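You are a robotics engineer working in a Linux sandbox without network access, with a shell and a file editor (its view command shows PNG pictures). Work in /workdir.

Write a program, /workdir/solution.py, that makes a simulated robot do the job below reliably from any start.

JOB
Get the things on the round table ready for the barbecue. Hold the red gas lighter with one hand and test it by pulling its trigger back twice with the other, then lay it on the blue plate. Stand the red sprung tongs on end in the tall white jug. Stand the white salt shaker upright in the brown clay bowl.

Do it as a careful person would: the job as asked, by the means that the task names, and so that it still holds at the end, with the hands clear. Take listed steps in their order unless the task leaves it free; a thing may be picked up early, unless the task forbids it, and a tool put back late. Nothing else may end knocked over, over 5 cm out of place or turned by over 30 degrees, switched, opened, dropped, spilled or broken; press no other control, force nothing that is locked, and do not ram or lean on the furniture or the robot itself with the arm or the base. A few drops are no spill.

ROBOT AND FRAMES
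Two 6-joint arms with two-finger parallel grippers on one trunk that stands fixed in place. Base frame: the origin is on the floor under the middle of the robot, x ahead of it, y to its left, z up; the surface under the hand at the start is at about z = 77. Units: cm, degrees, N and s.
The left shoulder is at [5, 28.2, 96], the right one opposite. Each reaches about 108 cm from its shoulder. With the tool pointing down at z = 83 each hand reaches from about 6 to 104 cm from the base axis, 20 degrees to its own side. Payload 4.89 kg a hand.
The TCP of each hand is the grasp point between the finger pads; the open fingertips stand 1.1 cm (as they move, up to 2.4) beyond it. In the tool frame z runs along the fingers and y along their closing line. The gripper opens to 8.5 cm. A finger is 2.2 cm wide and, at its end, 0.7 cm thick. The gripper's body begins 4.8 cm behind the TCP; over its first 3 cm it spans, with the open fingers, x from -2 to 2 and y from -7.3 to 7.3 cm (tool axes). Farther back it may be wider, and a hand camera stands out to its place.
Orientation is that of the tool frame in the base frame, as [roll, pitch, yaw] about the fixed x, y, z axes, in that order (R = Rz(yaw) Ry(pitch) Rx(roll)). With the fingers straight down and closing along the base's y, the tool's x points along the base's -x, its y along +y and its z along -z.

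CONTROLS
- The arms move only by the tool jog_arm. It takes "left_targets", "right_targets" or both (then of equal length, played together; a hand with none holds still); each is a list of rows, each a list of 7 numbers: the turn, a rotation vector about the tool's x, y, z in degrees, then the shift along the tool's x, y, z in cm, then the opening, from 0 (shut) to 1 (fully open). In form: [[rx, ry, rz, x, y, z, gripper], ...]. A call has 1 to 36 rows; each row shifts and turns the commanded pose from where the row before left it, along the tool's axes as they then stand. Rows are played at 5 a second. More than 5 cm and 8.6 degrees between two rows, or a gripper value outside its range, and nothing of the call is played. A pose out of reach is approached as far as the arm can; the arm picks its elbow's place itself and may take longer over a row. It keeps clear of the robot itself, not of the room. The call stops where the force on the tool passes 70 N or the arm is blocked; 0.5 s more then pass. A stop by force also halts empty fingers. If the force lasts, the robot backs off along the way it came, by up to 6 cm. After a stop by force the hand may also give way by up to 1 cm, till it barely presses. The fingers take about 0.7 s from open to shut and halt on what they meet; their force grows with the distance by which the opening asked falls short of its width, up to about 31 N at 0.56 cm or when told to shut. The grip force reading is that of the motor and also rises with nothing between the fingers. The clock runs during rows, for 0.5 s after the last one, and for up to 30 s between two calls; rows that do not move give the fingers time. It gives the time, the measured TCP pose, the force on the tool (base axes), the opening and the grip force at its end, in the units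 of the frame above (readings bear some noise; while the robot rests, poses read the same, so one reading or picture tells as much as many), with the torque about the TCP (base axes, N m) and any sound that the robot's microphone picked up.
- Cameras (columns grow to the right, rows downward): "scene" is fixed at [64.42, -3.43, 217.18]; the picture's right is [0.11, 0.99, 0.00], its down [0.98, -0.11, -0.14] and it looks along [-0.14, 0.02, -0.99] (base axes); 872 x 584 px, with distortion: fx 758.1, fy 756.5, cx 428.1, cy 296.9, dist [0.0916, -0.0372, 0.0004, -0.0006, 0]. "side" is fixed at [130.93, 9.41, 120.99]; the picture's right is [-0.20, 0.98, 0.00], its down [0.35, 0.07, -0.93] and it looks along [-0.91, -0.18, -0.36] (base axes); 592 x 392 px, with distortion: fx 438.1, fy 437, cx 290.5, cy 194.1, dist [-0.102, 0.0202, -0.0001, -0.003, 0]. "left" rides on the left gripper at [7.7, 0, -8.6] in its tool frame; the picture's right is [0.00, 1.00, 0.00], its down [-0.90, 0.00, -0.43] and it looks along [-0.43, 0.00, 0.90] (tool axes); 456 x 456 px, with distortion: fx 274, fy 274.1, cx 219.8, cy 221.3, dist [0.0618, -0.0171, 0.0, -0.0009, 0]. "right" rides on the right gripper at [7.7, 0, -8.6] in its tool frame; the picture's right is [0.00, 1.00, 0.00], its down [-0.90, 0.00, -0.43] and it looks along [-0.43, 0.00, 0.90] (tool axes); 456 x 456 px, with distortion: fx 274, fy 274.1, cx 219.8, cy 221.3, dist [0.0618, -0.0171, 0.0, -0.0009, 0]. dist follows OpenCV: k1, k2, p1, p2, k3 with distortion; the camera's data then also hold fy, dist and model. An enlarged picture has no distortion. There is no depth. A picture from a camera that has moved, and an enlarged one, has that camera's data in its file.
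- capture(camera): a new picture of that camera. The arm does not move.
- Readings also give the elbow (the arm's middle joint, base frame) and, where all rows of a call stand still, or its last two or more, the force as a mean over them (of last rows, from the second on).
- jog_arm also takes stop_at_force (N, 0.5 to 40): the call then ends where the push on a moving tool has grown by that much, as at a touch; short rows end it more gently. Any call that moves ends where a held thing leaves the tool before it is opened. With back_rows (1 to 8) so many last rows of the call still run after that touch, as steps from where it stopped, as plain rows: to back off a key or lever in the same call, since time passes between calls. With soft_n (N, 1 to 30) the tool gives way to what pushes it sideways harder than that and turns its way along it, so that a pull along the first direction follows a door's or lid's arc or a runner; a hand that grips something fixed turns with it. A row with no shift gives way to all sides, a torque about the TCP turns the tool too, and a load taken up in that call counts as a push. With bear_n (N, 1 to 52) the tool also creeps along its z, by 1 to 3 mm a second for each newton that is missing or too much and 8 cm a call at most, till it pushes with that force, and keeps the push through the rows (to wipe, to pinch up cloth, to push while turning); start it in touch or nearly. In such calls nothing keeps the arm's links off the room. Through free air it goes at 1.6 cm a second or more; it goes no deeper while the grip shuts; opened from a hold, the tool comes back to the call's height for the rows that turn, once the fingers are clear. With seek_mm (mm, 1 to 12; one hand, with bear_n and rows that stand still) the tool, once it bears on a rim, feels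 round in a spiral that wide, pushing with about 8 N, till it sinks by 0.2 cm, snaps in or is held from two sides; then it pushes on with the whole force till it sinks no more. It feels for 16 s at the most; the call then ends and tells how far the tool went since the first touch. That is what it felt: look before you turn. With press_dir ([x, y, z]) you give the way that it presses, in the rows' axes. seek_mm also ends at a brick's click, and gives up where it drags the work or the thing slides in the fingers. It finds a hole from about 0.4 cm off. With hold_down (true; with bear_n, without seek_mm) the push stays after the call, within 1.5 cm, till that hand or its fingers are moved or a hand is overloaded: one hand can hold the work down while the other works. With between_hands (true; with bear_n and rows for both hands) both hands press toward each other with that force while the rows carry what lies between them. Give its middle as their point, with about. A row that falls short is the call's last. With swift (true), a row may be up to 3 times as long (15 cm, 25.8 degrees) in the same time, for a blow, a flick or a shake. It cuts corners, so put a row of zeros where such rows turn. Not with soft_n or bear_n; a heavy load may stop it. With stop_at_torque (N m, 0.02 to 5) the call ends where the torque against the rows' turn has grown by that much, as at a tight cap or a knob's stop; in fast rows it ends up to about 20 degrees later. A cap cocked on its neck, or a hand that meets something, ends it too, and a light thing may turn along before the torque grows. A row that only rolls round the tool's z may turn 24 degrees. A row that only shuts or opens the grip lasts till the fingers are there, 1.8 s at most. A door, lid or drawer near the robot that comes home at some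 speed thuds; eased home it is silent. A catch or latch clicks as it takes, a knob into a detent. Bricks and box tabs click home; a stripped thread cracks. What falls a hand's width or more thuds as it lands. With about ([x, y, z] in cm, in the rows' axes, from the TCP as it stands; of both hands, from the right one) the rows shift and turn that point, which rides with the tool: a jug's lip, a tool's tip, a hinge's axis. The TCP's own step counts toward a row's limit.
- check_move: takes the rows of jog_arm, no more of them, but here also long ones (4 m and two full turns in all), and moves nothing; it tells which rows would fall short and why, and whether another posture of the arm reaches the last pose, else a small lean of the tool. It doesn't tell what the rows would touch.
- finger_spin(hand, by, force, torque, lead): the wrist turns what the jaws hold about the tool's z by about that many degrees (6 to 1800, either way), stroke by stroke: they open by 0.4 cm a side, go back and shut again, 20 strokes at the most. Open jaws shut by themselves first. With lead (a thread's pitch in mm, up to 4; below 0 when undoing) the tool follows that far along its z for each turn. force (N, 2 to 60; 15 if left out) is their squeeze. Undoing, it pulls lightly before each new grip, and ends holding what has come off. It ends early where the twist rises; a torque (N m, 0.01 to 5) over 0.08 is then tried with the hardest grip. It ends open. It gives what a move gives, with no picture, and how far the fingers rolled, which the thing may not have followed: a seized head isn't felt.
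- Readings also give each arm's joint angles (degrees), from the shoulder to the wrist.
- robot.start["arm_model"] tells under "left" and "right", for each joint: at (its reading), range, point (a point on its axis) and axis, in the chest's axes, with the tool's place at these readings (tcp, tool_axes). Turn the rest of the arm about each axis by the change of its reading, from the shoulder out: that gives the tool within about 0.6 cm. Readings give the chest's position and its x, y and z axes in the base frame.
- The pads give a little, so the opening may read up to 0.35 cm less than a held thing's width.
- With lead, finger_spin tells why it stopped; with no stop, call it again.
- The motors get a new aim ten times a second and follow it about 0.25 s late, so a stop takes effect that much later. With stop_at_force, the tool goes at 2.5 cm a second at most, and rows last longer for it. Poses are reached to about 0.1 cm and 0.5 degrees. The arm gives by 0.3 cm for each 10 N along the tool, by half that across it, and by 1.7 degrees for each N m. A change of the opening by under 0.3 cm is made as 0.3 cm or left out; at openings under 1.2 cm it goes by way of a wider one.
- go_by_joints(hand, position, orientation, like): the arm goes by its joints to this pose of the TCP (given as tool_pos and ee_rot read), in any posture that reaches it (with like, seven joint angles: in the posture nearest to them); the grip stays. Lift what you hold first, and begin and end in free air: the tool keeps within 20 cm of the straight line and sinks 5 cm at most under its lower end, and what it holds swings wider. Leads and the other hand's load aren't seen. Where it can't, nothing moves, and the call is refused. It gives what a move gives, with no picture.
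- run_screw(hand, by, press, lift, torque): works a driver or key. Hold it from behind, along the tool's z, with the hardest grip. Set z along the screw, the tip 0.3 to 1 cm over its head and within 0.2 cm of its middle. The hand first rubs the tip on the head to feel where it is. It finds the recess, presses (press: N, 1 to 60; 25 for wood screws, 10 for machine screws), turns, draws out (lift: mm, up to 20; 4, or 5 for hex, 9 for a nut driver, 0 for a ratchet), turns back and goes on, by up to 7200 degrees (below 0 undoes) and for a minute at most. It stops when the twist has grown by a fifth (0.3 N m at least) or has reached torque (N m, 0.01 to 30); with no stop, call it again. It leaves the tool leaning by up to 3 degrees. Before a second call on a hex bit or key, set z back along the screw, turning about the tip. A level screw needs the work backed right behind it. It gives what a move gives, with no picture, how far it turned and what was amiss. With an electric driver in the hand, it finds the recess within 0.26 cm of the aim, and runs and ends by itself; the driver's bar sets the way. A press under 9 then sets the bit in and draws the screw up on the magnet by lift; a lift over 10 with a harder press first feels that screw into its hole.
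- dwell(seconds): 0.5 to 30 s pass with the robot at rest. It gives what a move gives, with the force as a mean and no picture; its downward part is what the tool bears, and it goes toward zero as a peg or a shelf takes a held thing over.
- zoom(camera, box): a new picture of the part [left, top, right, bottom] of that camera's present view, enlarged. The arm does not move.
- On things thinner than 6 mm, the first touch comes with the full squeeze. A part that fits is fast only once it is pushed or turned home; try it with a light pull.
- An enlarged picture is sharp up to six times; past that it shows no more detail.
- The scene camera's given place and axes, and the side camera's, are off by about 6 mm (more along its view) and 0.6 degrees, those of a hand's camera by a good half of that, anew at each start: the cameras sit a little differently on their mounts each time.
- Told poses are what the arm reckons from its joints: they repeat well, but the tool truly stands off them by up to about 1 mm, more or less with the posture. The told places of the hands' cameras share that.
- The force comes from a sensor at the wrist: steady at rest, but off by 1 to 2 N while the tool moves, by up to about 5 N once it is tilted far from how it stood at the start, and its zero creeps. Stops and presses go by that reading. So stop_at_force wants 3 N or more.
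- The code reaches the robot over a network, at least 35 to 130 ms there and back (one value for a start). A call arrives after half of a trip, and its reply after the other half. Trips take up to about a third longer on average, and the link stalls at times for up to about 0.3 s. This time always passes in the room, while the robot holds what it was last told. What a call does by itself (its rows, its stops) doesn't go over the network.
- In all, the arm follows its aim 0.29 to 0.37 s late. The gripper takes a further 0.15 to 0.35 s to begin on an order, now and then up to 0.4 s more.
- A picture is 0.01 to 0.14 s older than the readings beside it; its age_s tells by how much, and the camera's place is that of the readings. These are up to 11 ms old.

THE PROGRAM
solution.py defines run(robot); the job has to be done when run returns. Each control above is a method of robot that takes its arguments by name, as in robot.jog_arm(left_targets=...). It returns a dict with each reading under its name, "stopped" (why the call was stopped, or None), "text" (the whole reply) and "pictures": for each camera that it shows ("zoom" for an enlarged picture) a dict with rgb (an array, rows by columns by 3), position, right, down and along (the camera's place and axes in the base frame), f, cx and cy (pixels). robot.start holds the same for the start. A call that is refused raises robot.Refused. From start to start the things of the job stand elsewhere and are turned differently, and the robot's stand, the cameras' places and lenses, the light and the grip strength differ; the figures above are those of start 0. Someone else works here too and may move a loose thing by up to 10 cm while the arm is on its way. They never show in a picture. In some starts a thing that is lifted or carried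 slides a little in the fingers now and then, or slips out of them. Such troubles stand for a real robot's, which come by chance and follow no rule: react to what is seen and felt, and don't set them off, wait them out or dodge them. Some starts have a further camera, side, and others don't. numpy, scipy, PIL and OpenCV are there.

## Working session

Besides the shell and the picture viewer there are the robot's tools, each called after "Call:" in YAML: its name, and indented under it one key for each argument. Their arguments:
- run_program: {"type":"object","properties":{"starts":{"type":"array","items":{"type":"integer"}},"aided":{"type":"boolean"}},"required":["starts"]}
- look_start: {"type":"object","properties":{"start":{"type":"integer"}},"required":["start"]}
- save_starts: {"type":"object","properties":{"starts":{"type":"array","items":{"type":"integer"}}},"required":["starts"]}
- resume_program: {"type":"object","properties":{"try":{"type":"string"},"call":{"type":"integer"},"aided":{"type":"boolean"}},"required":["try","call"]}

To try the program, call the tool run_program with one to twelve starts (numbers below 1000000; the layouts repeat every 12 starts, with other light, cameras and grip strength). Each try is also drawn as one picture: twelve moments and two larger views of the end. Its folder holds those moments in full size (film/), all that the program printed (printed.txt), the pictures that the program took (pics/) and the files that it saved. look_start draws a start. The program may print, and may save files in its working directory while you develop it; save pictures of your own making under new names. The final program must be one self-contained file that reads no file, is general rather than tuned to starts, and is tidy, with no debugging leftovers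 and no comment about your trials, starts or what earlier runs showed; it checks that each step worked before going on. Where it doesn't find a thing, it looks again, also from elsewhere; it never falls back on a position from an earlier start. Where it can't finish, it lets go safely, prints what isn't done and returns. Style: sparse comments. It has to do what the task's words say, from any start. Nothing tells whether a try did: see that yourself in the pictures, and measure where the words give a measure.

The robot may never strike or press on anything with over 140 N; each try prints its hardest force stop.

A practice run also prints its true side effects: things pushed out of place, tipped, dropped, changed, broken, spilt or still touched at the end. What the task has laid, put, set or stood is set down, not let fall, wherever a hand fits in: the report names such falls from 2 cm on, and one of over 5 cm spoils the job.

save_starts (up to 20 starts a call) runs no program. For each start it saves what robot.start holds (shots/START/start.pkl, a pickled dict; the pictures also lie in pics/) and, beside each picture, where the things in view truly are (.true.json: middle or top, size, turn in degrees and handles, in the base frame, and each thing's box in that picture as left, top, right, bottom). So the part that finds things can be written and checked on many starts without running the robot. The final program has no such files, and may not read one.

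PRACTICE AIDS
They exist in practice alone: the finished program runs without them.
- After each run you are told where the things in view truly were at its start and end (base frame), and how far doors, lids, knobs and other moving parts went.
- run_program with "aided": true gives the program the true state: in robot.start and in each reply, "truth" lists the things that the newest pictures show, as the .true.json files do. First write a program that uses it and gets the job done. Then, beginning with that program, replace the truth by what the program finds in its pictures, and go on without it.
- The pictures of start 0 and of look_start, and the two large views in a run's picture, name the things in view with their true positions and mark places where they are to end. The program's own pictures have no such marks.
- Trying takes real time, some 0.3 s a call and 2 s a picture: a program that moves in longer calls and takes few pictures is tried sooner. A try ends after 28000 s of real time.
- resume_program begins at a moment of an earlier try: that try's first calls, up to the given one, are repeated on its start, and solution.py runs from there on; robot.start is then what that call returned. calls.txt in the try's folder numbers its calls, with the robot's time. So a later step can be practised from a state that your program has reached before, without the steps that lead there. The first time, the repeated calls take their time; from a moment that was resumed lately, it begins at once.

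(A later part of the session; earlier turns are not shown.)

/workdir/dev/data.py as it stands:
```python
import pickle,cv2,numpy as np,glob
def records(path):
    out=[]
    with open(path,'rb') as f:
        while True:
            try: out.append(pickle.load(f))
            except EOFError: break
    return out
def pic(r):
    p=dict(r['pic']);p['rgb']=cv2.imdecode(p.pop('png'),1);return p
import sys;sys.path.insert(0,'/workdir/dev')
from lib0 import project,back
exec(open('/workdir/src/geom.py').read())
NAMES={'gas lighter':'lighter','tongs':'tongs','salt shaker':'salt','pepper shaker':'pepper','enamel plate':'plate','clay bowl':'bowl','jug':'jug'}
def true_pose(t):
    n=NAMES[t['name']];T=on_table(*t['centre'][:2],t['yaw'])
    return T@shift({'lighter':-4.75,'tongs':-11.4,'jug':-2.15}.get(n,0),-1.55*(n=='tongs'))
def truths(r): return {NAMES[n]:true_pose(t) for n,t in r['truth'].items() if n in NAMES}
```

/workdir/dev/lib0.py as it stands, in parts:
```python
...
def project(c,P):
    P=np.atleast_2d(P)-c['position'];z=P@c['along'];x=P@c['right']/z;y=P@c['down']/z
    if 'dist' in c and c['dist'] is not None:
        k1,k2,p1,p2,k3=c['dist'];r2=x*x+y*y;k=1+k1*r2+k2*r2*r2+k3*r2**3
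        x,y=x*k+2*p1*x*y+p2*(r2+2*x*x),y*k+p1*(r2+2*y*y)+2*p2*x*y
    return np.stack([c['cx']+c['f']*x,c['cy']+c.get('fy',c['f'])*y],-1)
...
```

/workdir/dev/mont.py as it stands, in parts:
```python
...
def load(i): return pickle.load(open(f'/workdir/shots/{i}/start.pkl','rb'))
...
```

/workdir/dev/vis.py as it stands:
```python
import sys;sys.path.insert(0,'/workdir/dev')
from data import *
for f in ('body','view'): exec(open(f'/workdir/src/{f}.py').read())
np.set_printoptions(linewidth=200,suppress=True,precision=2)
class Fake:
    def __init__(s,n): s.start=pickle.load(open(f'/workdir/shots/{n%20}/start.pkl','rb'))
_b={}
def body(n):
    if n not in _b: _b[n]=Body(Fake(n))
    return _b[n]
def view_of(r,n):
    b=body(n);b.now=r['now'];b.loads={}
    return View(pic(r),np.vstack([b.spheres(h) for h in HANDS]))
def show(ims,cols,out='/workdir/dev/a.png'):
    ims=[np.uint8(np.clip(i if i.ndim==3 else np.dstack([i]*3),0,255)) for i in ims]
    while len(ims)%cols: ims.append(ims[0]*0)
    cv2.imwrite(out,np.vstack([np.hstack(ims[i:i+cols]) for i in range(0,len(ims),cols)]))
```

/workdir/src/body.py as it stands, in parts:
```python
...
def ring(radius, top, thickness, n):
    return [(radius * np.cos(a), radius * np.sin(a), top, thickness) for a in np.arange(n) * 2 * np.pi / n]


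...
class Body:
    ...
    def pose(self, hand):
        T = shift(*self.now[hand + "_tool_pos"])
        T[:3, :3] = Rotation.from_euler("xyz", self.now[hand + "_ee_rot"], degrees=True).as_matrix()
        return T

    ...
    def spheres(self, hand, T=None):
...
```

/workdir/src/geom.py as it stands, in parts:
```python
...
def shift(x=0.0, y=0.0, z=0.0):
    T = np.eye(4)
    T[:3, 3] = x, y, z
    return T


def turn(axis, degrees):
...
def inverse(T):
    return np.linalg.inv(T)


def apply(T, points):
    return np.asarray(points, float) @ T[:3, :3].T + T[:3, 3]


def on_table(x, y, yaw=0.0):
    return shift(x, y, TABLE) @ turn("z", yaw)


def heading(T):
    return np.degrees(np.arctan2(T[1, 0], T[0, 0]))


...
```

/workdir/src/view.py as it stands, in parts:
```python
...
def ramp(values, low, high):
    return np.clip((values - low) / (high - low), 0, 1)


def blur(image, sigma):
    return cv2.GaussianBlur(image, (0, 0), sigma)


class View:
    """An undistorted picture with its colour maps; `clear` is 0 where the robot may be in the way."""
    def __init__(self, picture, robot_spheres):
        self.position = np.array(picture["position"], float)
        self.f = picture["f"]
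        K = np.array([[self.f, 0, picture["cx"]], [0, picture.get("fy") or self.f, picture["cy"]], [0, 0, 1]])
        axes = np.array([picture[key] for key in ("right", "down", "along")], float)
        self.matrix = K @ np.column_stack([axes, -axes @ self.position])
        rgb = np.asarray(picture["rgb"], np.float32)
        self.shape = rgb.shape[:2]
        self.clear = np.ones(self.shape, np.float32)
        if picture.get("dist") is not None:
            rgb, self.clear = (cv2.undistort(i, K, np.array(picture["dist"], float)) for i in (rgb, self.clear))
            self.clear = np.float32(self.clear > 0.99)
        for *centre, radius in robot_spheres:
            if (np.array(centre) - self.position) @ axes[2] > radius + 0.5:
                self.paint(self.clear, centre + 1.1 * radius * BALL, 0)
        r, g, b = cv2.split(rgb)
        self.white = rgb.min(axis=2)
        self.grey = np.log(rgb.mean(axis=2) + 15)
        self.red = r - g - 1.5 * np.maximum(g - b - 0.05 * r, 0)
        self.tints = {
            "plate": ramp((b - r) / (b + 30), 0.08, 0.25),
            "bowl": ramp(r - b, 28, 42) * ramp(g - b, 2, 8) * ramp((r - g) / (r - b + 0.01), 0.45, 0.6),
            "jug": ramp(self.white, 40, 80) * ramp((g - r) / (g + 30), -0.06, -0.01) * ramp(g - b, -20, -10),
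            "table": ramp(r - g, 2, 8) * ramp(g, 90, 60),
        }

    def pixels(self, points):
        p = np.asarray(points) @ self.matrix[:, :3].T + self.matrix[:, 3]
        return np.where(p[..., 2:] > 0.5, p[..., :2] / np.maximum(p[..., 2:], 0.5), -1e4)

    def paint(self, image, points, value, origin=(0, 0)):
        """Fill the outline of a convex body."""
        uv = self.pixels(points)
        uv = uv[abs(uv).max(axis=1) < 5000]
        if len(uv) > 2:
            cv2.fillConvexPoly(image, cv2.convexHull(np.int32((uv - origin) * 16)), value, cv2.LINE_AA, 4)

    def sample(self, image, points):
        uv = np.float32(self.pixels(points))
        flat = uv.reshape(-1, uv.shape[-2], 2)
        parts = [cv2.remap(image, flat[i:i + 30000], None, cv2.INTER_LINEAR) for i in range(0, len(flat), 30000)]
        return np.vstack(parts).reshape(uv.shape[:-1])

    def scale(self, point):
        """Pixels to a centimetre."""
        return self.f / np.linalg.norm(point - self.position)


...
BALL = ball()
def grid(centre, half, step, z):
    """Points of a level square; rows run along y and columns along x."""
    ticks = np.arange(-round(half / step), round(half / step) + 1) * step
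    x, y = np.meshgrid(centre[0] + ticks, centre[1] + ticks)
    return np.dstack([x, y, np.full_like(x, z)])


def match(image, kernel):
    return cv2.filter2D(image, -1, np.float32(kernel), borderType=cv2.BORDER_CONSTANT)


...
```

```bash
cd /workdir && python3 - <<'E'
exec(open('/workdir/dev/vis.py').read())
ims=[]
for s,h in ((1,'right'),(3,'left'),(9,'left'),(9,'right')):
    st=pickle.load(open(f'shots/{s}/start.pkl','rb'));p=st['pictures'][h];b=body(s);b.now=st;T=b.pose(h)
    k=4;im=cv2.resize(np.uint8(255*(p['rgb'][240:400]/255)**.6),None,fx=k,fy=k,interpolation=cv2.INTER_CUBIC)[...,::-1].copy()
    for sg in (-1,1):
        for x in (-1.1,1.1):
            for y in (4.25,4.95):
                for z in (1.1,-2.6):
                    u=(project(p,apply(T,(x,sg*y,z)))[0]+.5-(0,240))*k;cv2.circle(im,tuple(int(a) for a in u),2,(0,255,0),-1)
    ims.append(np.hstack([im[:,:600],im[:,-650:]])[:420])
show(ims,1)
E
```

```text
(no output)
```

View /workdir/dev/a.png

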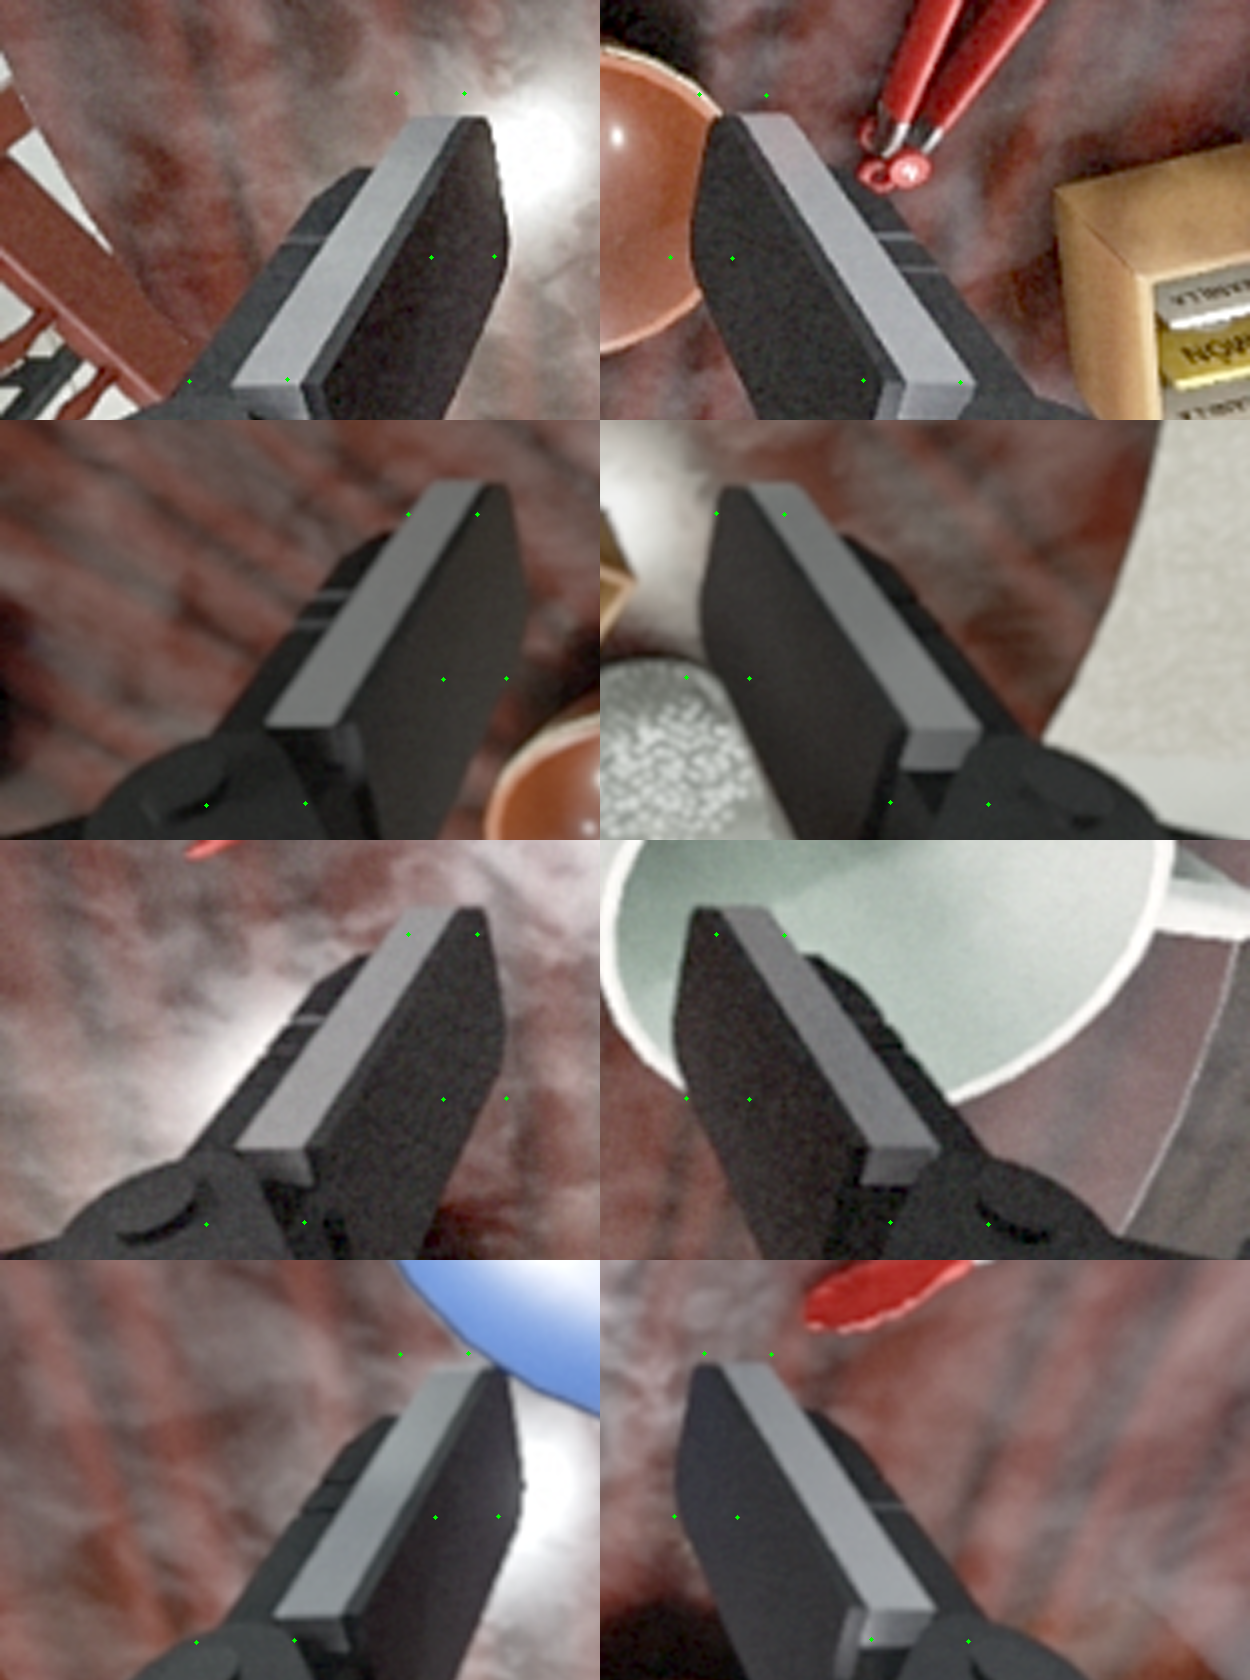

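```bash
cd /workdir && cat >> src/view.py <<'E'


def climb(score, start, steps, rounds=4):
    """Pattern search for the best parameters, halving the steps in each round."""
    x, steps = np.array(start, float), np.array(steps, float)
    best, unit = score(x), np.eye(len(x))
    moves = [*unit, *-unit] + [a * u + b * v for u, v in itertools.combinations(unit, 2) for a in (-1, 1) for b in (-1, 1)]
    for _ in range(rounds):
        for _ in range(30):
            last = best
            for move in moves:
                value = score(x + move * steps)
                if value > best:
                    best, x = value, x + move * steps
            if best == last:
                break
        steps = steps / 2
    return best, x


PAD = [4.4, 4.95, -2.65, 1.1]


def mount_error(view, tool):
    """Where a hand's camera sits, off its told place, as the grey edges of the fully open pads show."""
    y0, y1, z0, z1 = PAD
    rim = [(y0, z, 1, 0) for z in np.linspace(z0 + 0.2, z1 - 0.2, 8)] + \
          [(y1, z, -1, 0) for z in np.linspace(z0 + 0.2, z1 - 1.4, 8)] + \
          [(y, z0, 0, 1) for y in np.linspace(y0 + 0.1, y1 - 0.1, 8)]
    rim = np.array([(1.1, s * y, z, 0, s * dy, dz) for s in (-1, 1) for y, z, dy, dz in rim])

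    def contrast(offsets, width):
        points = rim[:, :3] - np.reshape(offsets, (-1, 1, 3))
        inner, outer = (view.sample(view.grey, apply(tool, points + s * width * rim[:, 3:])) for s in (1, -1))
        return np.sort(np.tanh(2 * (inner - outer)).reshape(len(points), 6, 8).mean(axis=2), axis=1) @ [2, 2, 1, 1, 1, 1] / 8

    coarse = np.array(list(itertools.product(np.linspace(-1.2, 1.2, 21), repeat=3)))
    start = coarse[contrast(coarse, 0.12).argmax()]
    return climb(lambda offset: contrast(offset, 0.06)[0], start, [0.08] * 3)


def box(x, y, z):
    return np.array(list(itertools.product(x, y, z)), float)


def disc(x, radius, z):
    return np.array([(x + px, py, pz) for px, py, *_ in ring(radius, 0, 0, 12) for pz in z])


def tongs_parts(spread):
    def arm(side, outline, thickness):
        return np.array([(x, side * np.interp(x, (-1.6, 24.6), (0.58, spread)) + t, 1.3 + x / 120 + s * z)
                         for x, z in outline for s in (-1, 1) for t in (-thickness, thickness)])
    return [arm(side, outline, 0.22) for side in (-1, 1)
            for outline in ([(0.1, 1.0), (14.3, 1.0)], [(19, 0.5), (21.5, 1.45), (23.5, 1.4), (24.6, 0.5)])] + \
        [disc(-1.6, 0.8, (2.3, 2.65)), disc(-1.6, 0.8, (0, 0.3)), disc(-3.0, 0.72, (1.15, 1.45))]


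RED_PARTS = {
    "lighter": [np.vstack([box((-4.5, 4.5), (-1.0, 1.0), (0.25, 1.95)), box((-4.2, 4.2), (-1.3, 1.3), (0.25, 1.95)),
                           box((-4.2, 4.2), (-1.0, 1.0), (0, 2.2))])],
    "tongs": tongs_parts(3.4),
    "shut tongs": tongs_parts(0.25),
}
BUTTON = disc(TRIGGER[0], 0.65, (2.2, TRIGGER[2] - 0.05))


class Outline:
    """Compares the red parts of a thing, at poses near T, with what is red in a view."""

    def __init__(self, view, model, T, margin):
        self.view, self.model = view, model
        points = apply(T, np.vstack(RED_PARTS[model]))
        uv = view.pixels((points[:, None] + margin * BALL[::5]).reshape(-1, 3))
        low = np.clip(uv.min(axis=0), 0, np.subtract(view.shape[::-1], 2)).astype(int)
        high = np.clip(uv.max(axis=0), low + 2, view.shape[::-1]).astype(int)
        self.origin, window = low, (slice(low[1], high[1]), slice(low[0], high[0]))
        self.red = ramp(view.red[window], 35, 65)
        self.weight = np.maximum(view.clear[window], self.red)
        self.evidence = (2 * self.red - 1) * self.weight

    def mask(self, T):
        mask = np.zeros(self.red.shape, np.uint8)
        for part in RED_PARTS[self.model]:
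            self.view.paint(mask, apply(T, part), 255, self.origin)
        if self.model == "lighter" and apply(inverse(T), self.view.position)[2] > 2.2:
            self.view.paint(mask, apply(T, BUTTON), 0, self.origin)
        return mask

    def gain(self, T):
        return float(np.vdot(self.mask(T), self.evidence)) / 255

    def overlap(self, T):
        """Shared area over joint area, in and closely round the outline."""
        mask = self.mask(T) / np.float32(255)
        size = 2 * int(np.clip(0.8 * self.view.scale(T[:3, 3]), 2, 15)) + 1
        around = cv2.dilate(mask, np.ones((size, size))) * self.weight
        joint = (np.maximum(mask, self.red) * around).sum()
        return float((np.minimum(mask, self.red) * around).sum() / max(joint, 0.25 * mask.sum(), 20))
E
python3 - <<'E'
exec(open('/workdir/dev/vis.py').read())
import time
out=[]
for s in range(20):
    st=pickle.load(open(f'shots/{s}/start.pkl','rb'));b=body(s);b.now=st
    for h in HANDS:
        v=View(st['pictures'][h],[]);T=b.pose(h);t=time.time();sc,o=mount_error(v,T);out.append(o)
        print(s,h,apply(inverse(T),v.position),f'{sc:.2f}',o,round(time.time()-t,2))
print(np.mean(out,0),np.std(out,0))
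E
```

```text
0 right [ 7.56 -0.03 -8.64] 0.89 [-0.03  0.    0.04] 0.18
0 left [ 7.77 -0.08 -8.59] 0.83 [-0.18 -0.37  0.03] 0.2
1 right [ 7.69  0.13 -8.64] 0.70 [ 0.13 -0.22  0.07] 0.16
1 left [ 7.62 -0.05 -8.58] 0.90 [ 0.18 -0.13 -0.19] 0.12
2 right [ 7.57  0.07 -8.62] 0.84 [ 0.12  0.09 -0.4 ] 0.11
2 left [ 7.68 -0.07 -8.58] 0.92 [-0.3   0.21  0.43] 0.13
3 right [ 7.7   0.11 -8.62] 0.94 [ 0.15  0.03 -0.56] 0.17
3 left [ 7.66 -0.05 -8.58] 0.84 [-0.26 -0.18 -0.51] 0.1
4 right [ 7.79 -0.01 -8.64] 0.90 [ 0.15  0.12 -0.59] 0.13
4 left [ 7.64  0.07 -8.58] 0.72 [ 0.16 -0.07 -0.18] 0.11
5 right [ 7.6   0.06 -8.66] 0.84 [-0.09  0.03  0.44] 0.12
5 left [ 7.67 -0.07 -8.6 ] 0.89 [-0.12 -0.17  0.2 ] 0.12
6 right [ 7.68  0.09 -8.6 ] 0.84 [-0.63  0.04  0.49] 0.1
6 left [ 7.61 -0.05 -8.62] 0.91 [ 0.12 -0.19 -0.14] 0.15
7 right [ 7.65  0.09 -8.64] 0.87 [-0.13  0.03  0.03] 0.15
7 left [ 7.62 -0.02 -8.62] 0.90 [ 0.28  0.31 -0.14] 0.16
8 right [ 7.72  0.09 -8.64] 0.85 [-0.16 -0.33  0.43] 0.13
8 left [ 7.56 -0.03 -8.59] 0.87 [-0.37  0.03  0.08] 0.11
9 right [ 7.69  0.07 -8.63] 0.87 [ 0.31 -0.18 -0.6 ] 0.12
9 left [ 7.65 -0.04 -8.59] 0.89 [-0.2   0.07 -0.59] 0.14
10 right [ 7.77  0.08 -8.66] 0.88 [-0.05 -0.22  0.31] 0.18
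10 left [ 7.59 -0.01 -8.61] 0.86 [-0.13  0.02  0.65] 0.15
11 right [ 7.64 -0.12 -8.64] 0.89 [ 0.52  0.38 -0.06] 0.15
11 left [ 7.79  0.01 -8.58] 0.88 [-0.45 -0.02 -0.01] 0.14
12 right [ 7.62  0.09 -8.65] 0.82 [ 0.26 -0.14 -0.62] 0.17
12 left [ 7.62 -0.1  -8.59] 0.90 [ 0.08 -0.21 -0.22] 0.16
13 right [ 7.73 -0.04 -8.58] 0.88 [ 0.62 -0.52 -0.59] 0.15
13 left [ 7.61  0.08 -8.46] 0.92 [ 0.63 -0.15 -0.77] 0.14
14 right [ 7.59  0.04 -8.65] 0.89 [-0.23 -0.4   0.36] 0.16
14 left [ 7.67 -0.07 -8.61] 0.92 [-0.29  0.1   0.42] 0.16
15 right [ 7.77  0.11 -8.63] 0.93 [-0.09 -0.16  0.04] 0.15
15 left [ 7.6   0.   -8.57] 0.71 [ 0.26  0.05 -0.65] 0.15
16 right [ 7.74 -0.07 -8.62] 0.93 [-0.26  0.04  0.1 ] 0.16
16 left [ 7.74  0.07 -8.61] 0.88 [-0.33  0.13  1.04] 0.16
17 right [ 7.73 -0.1  -8.64] 0.89 [-0.06  0.36 -0.01] 0.13
17 left [ 7.71  0.05 -8.58] 0.91 [ 0.49  0.14 -0.17] 0.12
18 right [ 7.66  0.09 -8.63] 0.88 [-0.18 -0.34 -0.43] 0.12
18 left [ 7.64 -0.06 -8.64] 0.91 [ 0.26  0.03 -0.09] 0.14
19 right [ 7.8   0.01 -8.66] 0.90 [-0.19 -0.22 -0.53] 0.16
19 left [ 7.58  0.05 -8.59] 0.89 [-0.42 -0.04  0.01] 0.17
[-0.01 -0.05 -0.07] [0.29 0.2  0.41]
```

```bash
cd /workdir && cat >> src/view.py <<'E'


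def fit_red(views, model, pose_at, steps):
    """Overlap and pose of the best fit among the poses pose_at(*parameters), sought from zero on."""
    outlines = [Outline(view, model, pose_at(*np.zeros(len(steps))), 3.0) for view in views]
    _, x = climb(lambda x: sum(o.gain(pose_at(*x)) for o in outlines), np.zeros(len(steps)), steps)
    return min(o.overlap(pose_at(*x)) for o in outlines), pose_at(*x)


def settle_red(view, model, T):
    """Fit a thing that lies level, near T."""
    middle = shift(*apply(T, np.vstack(RED_PARTS[model]).mean(axis=0)))
    return fit_red([view], model, lambda x, y, a: middle @ shift(x, y) @ turn("z", a) @ inverse(middle) @ T, (0.4, 0.4, 3))


def find_red(view, model, centre, reach, rest=np.eye(4)):
    """Overlap and pose of the lighter or the tongs lying on the table within reach of the centre."""
    step = 0.3
    parts = [apply(rest, part) for part in RED_PARTS[model]]
    low, high = np.vstack(parts).min(axis=0), np.vstack(parts).max(axis=0)
    middle, half = (low + high) / 2, int((high - low)[0] / 2 / step) + 8
    points = grid(centre, reach + half * step, step, TABLE + middle[2] + 0.5)
    red = blur(ramp(view.sample(view.red, points), 25, 75), 1.0)
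    allowed = np.linalg.norm(points[..., :2] - centre[:2], axis=2) <= reach
    best, angle = np.zeros(red.shape), np.zeros(red.shape)
    for yaw in range(0, 360, 5 if model == "tongs" else 10):
        mask = np.zeros((2 * half + 1,) * 2, np.uint8)
        for part in parts:
            uv = apply(turn("z", yaw), part - middle)[:, :2] / step + half
            cv2.fillConvexPoly(mask, cv2.convexHull(np.int32(uv * 16)), 1, cv2.LINE_8, 4)
        mask = np.float32(mask)
        flank = (cv2.dilate(mask, np.ones((11, 11))) - cv2.dilate(mask, np.ones((5, 5))))
        score = match(red, mask / mask.sum() - flank / flank.sum()) * allowed
        angle[score > best] = yaw
        best = np.maximum(best, score)
    fits = []
    for _ in range(3):
        i = np.unravel_index(best.argmax(), best.shape)
        if fits and (best[i] < 0.2 or max(fit[0] for fit in fits) > 0.7):
            break
        for flip in (0, 180) if model == "lighter" else (0,):
            T = on_table(*points[i][:2], angle[i] + flip) @ shift(*-middle[:2]) @ rest
            fits.append(settle_red(view, model, T))
        best[np.linalg.norm(points - points[i], axis=2) < 4] = 0
    return max(fits, key=lambda fit: fit[0])
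E
cat >> dev/vis.py <<'E'
_m={}
def mount(n,h):
    if (n,h) not in _m:
        b=body(n);st=b.robot.start;b.now=st;_m[n,h]=mount_error(View(st['pictures'][h],[]),b.pose(h))[1]
    return _m[n,h]
def view_of(r,n,cal=True):
    p=pic(r);h=r['camera'];o=mount(n,h) if h in HANDS and cal else None
    b=body(n);b.now=r['now'];b.loads={}
    if o is not None: p['position']=np.array(p['position'])+b.pose(h)[:3,:3]@o
    return View(p,np.vstack([b.spheres(h) for h in HANDS]))
def err(A,B):
    D=inverse(B)@A;return np.array([D[0,3],D[1,3],heading(D)])
E
python3 - <<'E'
exec(open('/workdir/dev/vis.py').read())
import time
E={}
for s in range(1,13):
    R=records(f'/workdir/runs/008_start{s}/data.pkl')
    for i,r in enumerate(R):
        for n,full in (('lighter','gas lighter'),('tongs','tongs')):
            t=r['truth'].get(full)
            if full not in r['seen'] or t['tilt']>3 or t['foot_top_z'][0]>77.1 or r['loads']: continue
            T=truths(r)[n];v=view_of(r,s);pts=apply(T,np.vstack(RED_PARTS[n]));vis=v.sample(v.clear,pts).mean()
            d=v.position-pts.mean(0);D=np.linalg.norm(d);ang=np.degrees(np.arccos(d[2]/D))
            if r['camera']=='scene':
                t0=time.time();q,F=find_red(v,n,np.array([80,0]),58);print(s,i,n,'scene',f'{q:.2f} vis {vis:.2f}',err(F,T),round(time.time()-t0,1))
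            elif vis>.5 and ang<62 and D<45:
                q,F=find_red(v,n,T[:3,3],22);q0,F0=settle_red(view_of(r,s,False),n,T)
                E.setdefault(n,[]).append((s,i,D,ang,vis,q,*err(F,T),*err(F0,T)))
for n in E:
    a=np.array(E[n]);print(n);print(a);print(np.median(a[:,6:],0),np.sqrt(np.mean(np.minimum(a[:,6:]**2,9),0)))
E
```

```text
1 0 lighter scene 0.88 vis 1.00 [ 1.32 -0.49  0.5 ] 0.5
1 0 tongs scene 0.70 vis 1.00 [-1.11  0.23  0.75] 1.4
2 0 lighter scene 0.86 vis 1.00 [ 0.6  -0.21 -0.87] 0.5
2 0 tongs scene 0.74 vis 1.00 [-0.27  0.22 -1.13] 1.4
3 0 lighter scene 0.89 vis 1.00 [-0.47  0.05 -0.75] 0.4
3 0 tongs scene 0.71 vis 1.00 [-0.29  0.36 -0.5 ] 1.1
4 0 lighter scene 0.85 vis 1.00 [ 0.03  0.16 -2.  ] 0.4
4 0 tongs scene 0.75 vis 1.00 [-0.04 -0.12 -0.13] 1.6
4 6 lighter scene 0.86 vis 1.00 [ 0.12  0.08 -0.75] 0.6
4 6 tongs scene 0.74 vis 1.00 [-0.04 -0.12 -0.13] 1.6
5 0 lighter scene 0.94 vis 1.00 [-0.01 -0.69  1.25] 0.6
5 0 tongs scene 0.77 vis 1.00 [ 0.27 -1.05  1.  ] 1.3
6 0 lighter scene 0.85 vis 1.00 [-0.95 -0.45  0.5 ] 0.6
6 0 tongs scene 0.75 vis 1.00 [-0.18  1.18 -0.37] 1.7
7 0 lighter scene 0.89 vis 1.00 [-0.19 -0.36 -1.13] 0.4
7 0 tongs scene 0.79 vis 1.00 [ 0.41  0.45 -0.  ] 0.9
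8 0 lighter scene 0.88 vis 1.00 [ 1.01 -1.12  0.75] 0.3
8 0 tongs scene 0.78 vis 1.00 [1.56 0.01 1.  ] 0.9
9 0 lighter scene 0.88 vis 1.00 [ 0.43 -0.13  0.12] 0.4
9 0 tongs scene 0.79 vis 1.00 [-0.31  0.37  0.  ] 0.9
10 0 lighter scene 0.86 vis 1.00 [-0.15  0.79 -0.25] 0.4
10 0 tongs scene 0.84 vis 1.00 [0.08 0.75 0.63] 0.9
11 0 lighter scene 0.92 vis 1.00 [-0.56  0.43 -0.  ] 0.6
11 0 tongs scene 0.80 vis 1.00 [-0.84 -0.04  0.37] 1.6
11 5 lighter scene 0.93 vis 1.00 [-0.56  0.55  0.25] 0.4
11 5 tongs scene 0.81 vis 1.00 [-0.84 -0.04  0.37] 0.8
12 0 lighter scene 0.86 vis 1.00 [-0.87  2.28  0.  ] 0.4
12 0 tongs scene 0.78 vis 1.00 [1.05 2.29 0.25] 0.8
lighter
[[  1.     1.    38.24  11.6    1.     0.94   0.13   0.1   -0.25  -0.     0.32  -0.37]
 [  1.     2.    21.77  52.98   1.     0.91   0.05   0.02  -0.25   0.23   0.24  -0.37]
 [  1.     3.    17.71  58.52   1.     0.92   0.11  -0.01  -0.62   0.35   0.22  -0.37]
 [  2.     1.    38.67  11.4    1.     0.94   0.05   0.     0.12  -0.05   0.05  -0.  ]
 [  2.     2.    22.33  52.42   1.     0.84  -0.04  -0.15   0.5    0.07  -0.24  -0.  ]
 [  2.     3.    18.12  57.94   1.     0.84   0.06  -0.15   0.87   0.07  -0.19   1.5 ]
 [  3.     1.    38.66  11.03   1.     0.92  -0.05  -0.08  -0.38  -0.08  -0.49   0.  ]
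 [  3.     2.    22.18  51.51   1.     0.88   0.01   0.11  -0.    -0.39   0.31  -0.37]
 [  3.     3.    17.95  56.61   1.     0.84   0.19   0.11   0.38  -0.28   0.3   -0.75]
 [  4.     2.    38.96  11.65   1.     0.95   0.16  -0.02  -0.12   0.16  -0.13  -0.37]
 [  4.     3.    22.5   52.5    1.     0.92   0.45   0.01  -0.25   0.45  -0.1   -0.37]
 [  4.     4.    18.38  57.91   1.     0.94   0.47   0.06  -0.12   0.43  -0.03  -0.37]
 [  4.     7.    38.37  11.78   1.     0.94  -0.01   0.18   0.     0.04   0.03   0.38]
 [  4.     8.    21.89  52.8    1.     0.85   0.38  -0.09   0.38   0.53  -0.04  -0.  ]
 [  4.     9.    17.81  57.93   1.     0.84   0.46  -0.03   0.38   0.54   0.03  -0.  ]
 [  5.     1.    37.98  11.34   1.     0.93  -0.12   0.26  -0.25  -0.22   0.14  -0.37]
 [  5.     2.    21.64  52.73   1.     0.89   0.18   0.2   -0.63   0.05   0.41  -0.37]
 [  5.     3.    17.43  58.08   1.     0.91   0.23   0.18  -0.63   0.14   0.37  -0.75]
 [  6.     1.    37.66  10.73   1.     0.95   0.05  -0.05  -0.25  -0.33  -0.43  -0.38]
 [  6.     2.    21.12  51.22   1.     0.82   0.65  -0.05   0.12  -0.16  -0.09  -0.  ]
 [  6.     3.    16.97  56.73   1.     0.82   0.85  -0.01   0.12   0.15  -0.06  -0.  ]
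 [  7.     1.    38.22  11.12   1.     0.95   0.23   0.18  -0.38   0.19   0.07  -0.38]
 [  7.     2.    21.7   52.11   1.     0.91   0.35   0.04  -0.75   0.2    0.02  -0.38]
 [  7.     3.    17.54  57.9    1.     0.86   0.79   0.1   -0.38   0.6    0.07  -0.  ]
 [  8.     1.    37.87  11.4    1.     0.94   0.01   0.16  -0.    -0.27   0.3    0.  ]
 [  8.     2.    21.32  52.51   1.     0.91   0.13   0.08  -0.     0.12   0.39   0.  ]
 [  8.     4.    37.86  11.4    1.     0.89   0.07   0.12  -0.    -0.21   0.26  -0.37]
 [  8.     5.    21.43  52.73   1.     0.87   0.35   0.03  -0.     0.27   0.37   0.  ]
 [  8.     6.    17.27  58.1    1.     0.82   1.02   0.03  -0.37   0.69   0.36  -0.37]
 [  9.     1.    38.95  11.68   1.     0.96   0.    -0.27   0.5    0.23  -0.18   0.37]
 [  9.     2.    22.44  52.52   1.     0.84   0.88  -0.18   0.5    1.08   0.     0.37]
 [  9.     3.    18.3   58.12   1.     0.84   0.93  -0.16   0.12   1.33   0.05   0.37]
 [ 10.     2.    37.47  11.61   1.     0.92  -0.02  -0.04  -0.25   0.04  -0.02  -0.75]
 [ 10.     3.    21.07  53.13   1.     0.86   0.18   0.02  -1.     0.22  -0.01  -1.12]
 [ 10.     4.    17.05  58.96   1.     0.8    1.54   0.03  -0.62   1.66   0.03  -0.37]
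 [ 11.     1.    38.07  11.08   1.     0.95   0.08  -0.31   0.37  -0.3   -0.4    0.  ]
 [ 11.     2.    21.59  51.72   1.     0.88   0.46  -0.22  -0.    -0.01  -0.18   0.38]
 [ 11.     3.    17.51  57.1    1.     0.9    0.46  -0.22  -0.    -0.15  -0.2    0.  ]
 [ 11.     6.    38.    10.95   1.     0.95   0.08  -0.32   0.25  -0.41  -0.29   0.38]
 [ 11.     7.    21.66  51.5    1.     0.87   0.27  -0.23   0.25  -0.16  -0.2    0.38]
 [ 11.     8.    17.55  57.37   1.     0.88   0.41  -0.17   0.25  -0.12  -0.17   0.38]
 [ 12.     1.    38.98  11.6    1.     0.94  -0.09  -0.06   0.75  -0.07  -0.21   0.75]
 [ 12.     2.    22.51  52.61   1.     0.85   0.28  -0.22   0.62   0.46  -0.04   0.75]
 [ 12.     3.    18.38  57.9    1.     0.82  14.19 -12.97 127.88   1.56  -0.01   1.5 ]]
[ 0.19 -0.01 -0.    0.09 -0.   -0.  ] [0.64 0.48 0.61 0.51 0.23 0.52]
tongs
[[ 1.   14.   39.28 19.61  1.    0.65 -0.04  0.07 -0.13 -0.29 -0.07 -0.  ]
 [ 1.   15.   20.94  0.62  0.83  0.73 -0.2   0.08 -0.13 -0.15  0.   -0.37]
 [ 1.   16.   16.98  6.24  0.83  0.67 -0.31  0.11 -0.13 -0.1   0.01 -0.37]
 [ 2.   14.   36.55  6.8   1.    0.71  0.19  0.05 -0.25 -0.2  -0.04  0.  ]
 [ 2.   15.   19.6  44.35  1.    0.66  0.39  0.14 -0.25  0.04 -0.07 -0.38]
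 [ 2.   16.   15.39 49.4   1.    0.66  0.34  0.14 -0.25 -0.01 -0.06 -0.38]
 [ 3.    1.   38.07  8.19  0.86  0.78 -0.02  0.02 -0.5  -0.05 -0.21 -0.37]
 [ 3.   14.   38.34 13.75  1.    0.59  0.21  0.14 -0.5   0.09 -0.22 -0.37]
 [ 3.   15.   20.35 43.54  1.    0.7   0.25  0.32 -0.5   0.03  0.46 -0.37]
 [ 3.   16.   16.13 48.78  1.    0.66  0.25  0.32 -0.5   0.1   0.46 -0.37]
 [ 4.   18.   39.61 28.48  1.    0.67  0.24  0.04  0.25  0.36 -0.04  0.37]
 [ 4.   20.   38.07 10.64  1.    0.74  0.31  0.03  0.25  0.54 -0.04  0.37]
 [ 4.   21.   21.44  1.02  0.83  0.7  -0.33 -0.05  0.37  0.17  0.07  0.37]
 [ 4.   22.   17.37  5.14  0.74  0.66 -0.31 -0.09  0.37  0.44 -0.02  0.75]
 [ 5.    1.   43.76 32.32  1.    0.78 -0.36  0.26 -0.12 -0.66  0.   -0.  ]
 [ 5.   14.   38.47 18.56  1.    0.67 -0.11  0.3  -0.5  -0.15  0.06 -0.38]
 [ 5.   15.   20.45 10.89  0.9   0.76  0.06  0.07 -0.5  -0.02 -0.11 -0.38]
 [ 5.   16.   16.48  4.21  0.85  0.73  0.01  0.08 -0.5  -0.43 -0.1  -0.38]
 [ 6.    1.   43.35 32.07  0.8   0.81  0.3   0.04 -0.75  0.08  0.38 -0.37]
 [ 6.   14.   38.73 17.37  1.    0.79  0.02  0.23 -0.37  0.2   0.07 -0.37]
 [ 6.   15.   21.03 20.35  0.79  0.72  0.1   0.07 -0.37  0.04 -0.12 -0.37]
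 [ 6.   16.   17.13 26.82  0.73  0.73  0.05  0.07 -0.37  0.09 -0.12 -0.37]
 [ 7.    1.   44.92 34.    1.    0.84 -0.04 -0.37  0.75  0.   -0.27  0.75]
 [ 7.   14.   38.94 18.94  1.    0.65 -0.04  0.01  0.37 -0.1   0.41  0.38]
 [ 7.   15.   21.01 10.54  0.8   0.67  0.06  0.01  0.37  0.    0.31  0.38]
 [ 7.   16.   17.15 16.72  0.77  0.64  0.06  0.06  0.37  0.    0.36  0.38]
 [ 8.   17.   37.14  9.79  1.    0.81  0.17 -0.22  0.25 -0.03 -0.5   0.  ]
 [ 8.   18.   19.84 43.58  1.    0.69  0.16  0.03  0.25 -0.25  0.    0.37]
 [ 8.   19.   15.58 48.81  1.    0.68  0.22  0.08  0.25 -0.14  0.04  0.37]
 [ 9.   14.   37.53  6.63  1.    0.81  0.23  0.12 -0.75  0.18 -0.12 -0.75]
 [ 9.   15.   20.45 43.42  1.    0.7   0.43  0.15 -0.37  0.24  0.09 -0.37]
 [ 9.   16.   16.28 48.5   1.    0.7   0.45  0.2  -0.37  0.31  0.11 -0.37]
 [10.   15.   38.   18.41  1.    0.77  0.01  0.15 -0.25 -0.1   0.19 -0.38]
 [10.   16.   19.48 44.85  1.    0.67  0.18  0.18 -0.25  0.01  0.19 -0.38]
 [10.   17.   15.28 50.77  1.    0.67  0.23  0.16 -0.25 -0.01  0.15 -0.38]
 [11.   19.   37.19  8.97  1.    0.81  0.41 -0.14  0.37  0.1  -0.44  0.38]
 [11.   20.   19.93 53.53  1.    0.72  0.61 -0.2  -0.    0.1  -0.15  0.  ]
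 [11.   21.   15.67 59.11  1.    0.68  0.61 -0.19  0.37  0.1  -0.19  0.38]
 [12.   14.   38.37 15.99  1.    0.7   0.21  0.16 -0.12  0.08  0.12  0.  ]
 [12.   15.   20.95  0.75  0.83  0.72  0.21  0.16 -0.12  0.26 -0.06  0.  ]
 [12.   16.   17.    6.21  0.82  0.69  0.21  0.16 -0.12  0.33 -0.04  0.  ]]
[ 0.18  0.08 -0.13  0.03 -0.02 -0.37] [0.27 0.16 0.38 0.22 0.21 0.38]
```

```bash
cd /workdir && python3 - <<'E'
exec(open('/workdir/dev/vis.py').read())
ims=[]
for s,i,n in ((10,4,'lighter'),(12,3,'lighter'),(10,5,'lighter'),(3,14,'tongs'),(11,21,'tongs'),(11,22,'tongs')):
    r=records(f'/workdir/runs/008_start{s}/data.pkl')[i];v=view_of(r,s);T=truths(r)[n]
    m=n if not r['loads'] or n=='lighter' else 'shut tongs'
    if m=='shut tongs': h=list(r['loads'])[0];T=body(s).pose(h)@inverse(r['loads'][h][1])
    o=Outline(v,m,T,3);x,y=o.origin;h,w=o.red.shape
    p=pic(r);K=np.array([[p['f'],0,p['cx']],[0,p['fy'],p['cy']],[0,0,1]]);rgb=cv2.undistort(p['rgb'],K,np.array(p['dist']))[y:y+h,x:x+w,::-1]
    a=np.dstack([o.mask(T)*.8,v.clear[y:y+h,x:x+w]*60,np.clip(v.red[y:y+h,x:x+w]*3,0,255)])
    k=270/max(w,h*.55);c=np.zeros((1000,270,3));
    for j,q in enumerate((rgb,a)):
        q=cv2.resize(np.float32(q),None,fx=k,fy=k)[:495,:270];c[j*500:j*500+q.shape[0],:q.shape[1]]=q
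    ims.append(c)
    if n=='lighter': print(s,i,[rgb[int(u[1])-y,int(u[0])-x][::-1] for u in v.pixels(apply(T,[(-4.5,0,.4),(-4.5,0,1),(-4.5,0,1.7),(-3,0,2.2),(-6,0,0),(-3,3,0)]))])
show(ims,6)
E
```

```text
10 4 [array([21,  0,  0], dtype=uint8), array([37,  1,  1], dtype=uint8), array([62,  5,  5], dtype=uint8), array([158,  44,  40], dtype=uint8), array([8, 2, 1], dtype=uint8), array([50, 24, 22], dtype=uint8)]
12 3 [array([13,  1,  1], dtype=uint8), array([45,  2,  1], dtype=uint8), array([50,  1,  1], dtype=uint8), array([184,  85,  78], dtype=uint8), array([23,  6,  4], dtype=uint8), array([213, 208, 203], dtype=uint8)]
10 5 [array([28,  2,  2], dtype=uint8), array([44,  3,  2], dtype=uint8), array([52,  2,  2], dtype=uint8), array([42, 15, 15], dtype=uint8), array([14,  3,  2], dtype=uint8), array([40, 25, 25], dtype=uint8)]
```

View /workdir/dev/a.png

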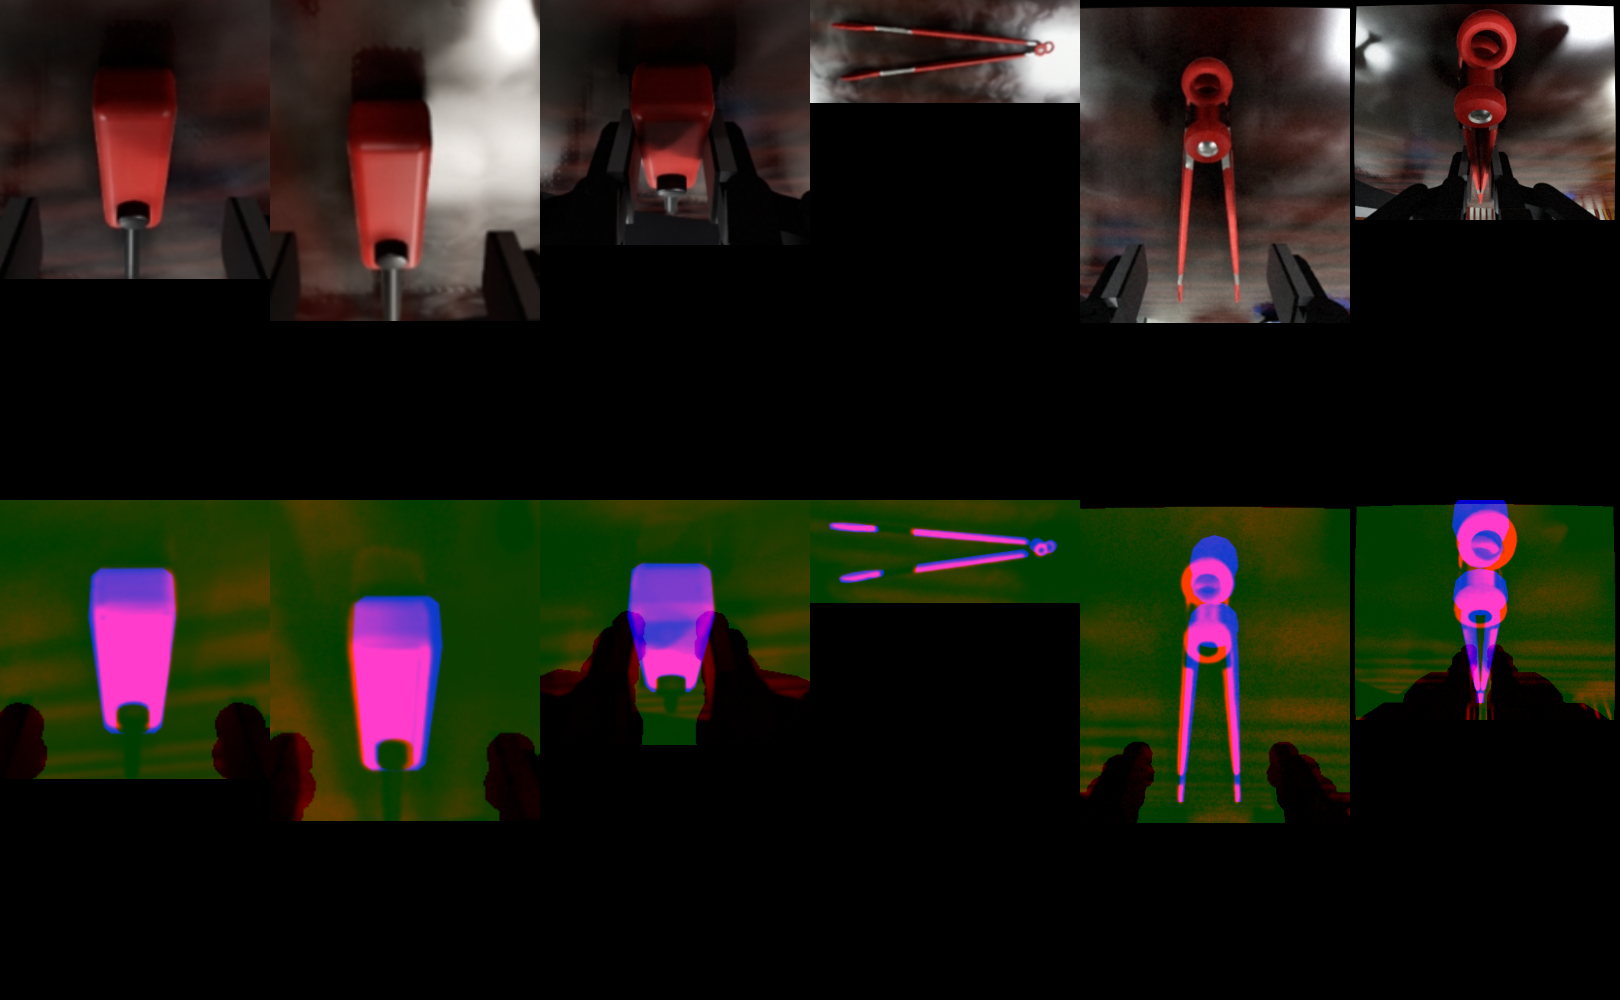

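```bash
cd /workdir && python3 - <<'E'
import re
s=open('src/view.py').read()
s=s.replace("self.red = r - g - 1.5 * np.maximum(g - b - 0.05 * r, 0)","self.red = (r - g - 1.5 * np.maximum(g - b - 0.05 * r, 0)) / np.minimum(18 + 1.5 * g, 50)")
s=s.replace("ramp(view.red[window], 35, 65)","ramp(view.red[window], 0.75, 1.25)").replace("ramp(view.sample(view.red, points), 25, 75)","ramp(view.sample(view.red, points), 0.6, 1.5)")
open('src/view.py','w').write(s)
E
python3 - <<'E'
exec(open('/workdir/dev/vis.py').read())
data=[]
for s in range(1,13):
    R=records(f'/workdir/runs/008_start{s}/data.pkl')
    for i,r in enumerate(R):
        t=r['truth'].get('tongs')
        if r['camera']=='scene' or 'tongs' not in r['seen'] or t['tilt']>3 or t['foot_top_z'][0]>77.1 or r['loads']: continue
        T=truths(r)['tongs'];v=view_of(r,s);pts=apply(T,np.vstack(RED_PARTS['tongs']));vis=v.sample(v.clear,pts).mean()
        d=v.position-pts.mean(0);D=np.linalg.norm(d)
        if vis>.7 and D<45:
            T=settle_red(v,'tongs',T)[1];o=Outline(v,'tongs',T,2);v.tints=v.white=v.grey=None;data.append([v,T,o,np.sqrt(o.mask(T).sum()/255),truths(r)['tongs']])
print(len(data))
def build(p):
    s0,s1,p0,p1,pin,rx,rz,dz,dr,rr,th,h,y0,sp,z0,dt=p
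    def arm(side,outline):
        return np.array([(x, side*np.interp(x,(-1.4,24.6),(y0,sp))+t, z0+(1.5-z0)*x/22.5+s*z) for x,z in outline for s in (-1,1) for t in (-th,th)])
    return [arm(side,o) for side in (-1,1) for o in ([(s0,h),(s1,h)],[(p0,.5),(p0+2.5,1.45),(p1-1.1,1.4),(p1,.5)])]+[disc(pin,dr,(dz-dt,dz)),disc(pin,dr,(0,dt)),disc(rx,rr,(rz-.15,rz+.15))]
p=np.array([.1,14.3,19,24.6,-1.6,-3,1.3,2.65,.8,.72,.22,1,.58,3.4,1.3,.3])
def sc(p):
    RED_PARTS['tongs']=build(p);return sum(o.gain(T)/w for v,T,o,w,_ in data)
for it in range(4):
    best=sc(p)
    for st in (.2,.1,.05,.025):
        for k in range(len(p)):
            for sg in (1,-1):
                while True:
                    q=p.copy();q[k]+=sg*st;x=sc(q)
                    if x>best: best,p=x,q
                    else: break
    sc(p);qs=[]
    for d in data: q,d[1]=settle_red(d[0],'tongs',d[1]);qs.append(q)
    e=np.array([err(d[1],d[4]) for d in data]);print(round(best),p,np.mean(qs).round(2),e.mean(0),e.std(0))
E
```

```text
43
1909 [ 0.72 14.53 19.67 24.38 -1.6  -2.9   1.25  2.88  0.8   0.8   0.22  0.78  0.63  3.48  1.55  0.55] 0.79 [ 0.12  0.07 -0.08] [0.19 0.15 0.39]
1932 [ 0.75 14.53 19.65 24.4  -1.6  -2.9   1.28  2.85  0.8   0.82  0.22  0.78  0.66  3.48  1.63  0.47] 0.79 [ 0.15  0.08 -0.11] [0.19 0.16 0.4 ]
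1941 [ 0.75 14.5  19.65 24.43 -1.6  -2.88  1.25  2.85  0.8   0.85  0.22  0.78  0.66  3.48  1.68  0.47] 0.79 [ 0.15  0.08 -0.12] [0.19 0.16 0.39]
1943 [ 0.75 14.5  19.65 24.43 -1.62 -2.85  1.23  2.88  0.8   0.85  0.22  0.78  0.66  3.48  1.68  0.5 ] 0.79 [ 0.15  0.08 -0.11] [0.18 0.16 0.37]
```

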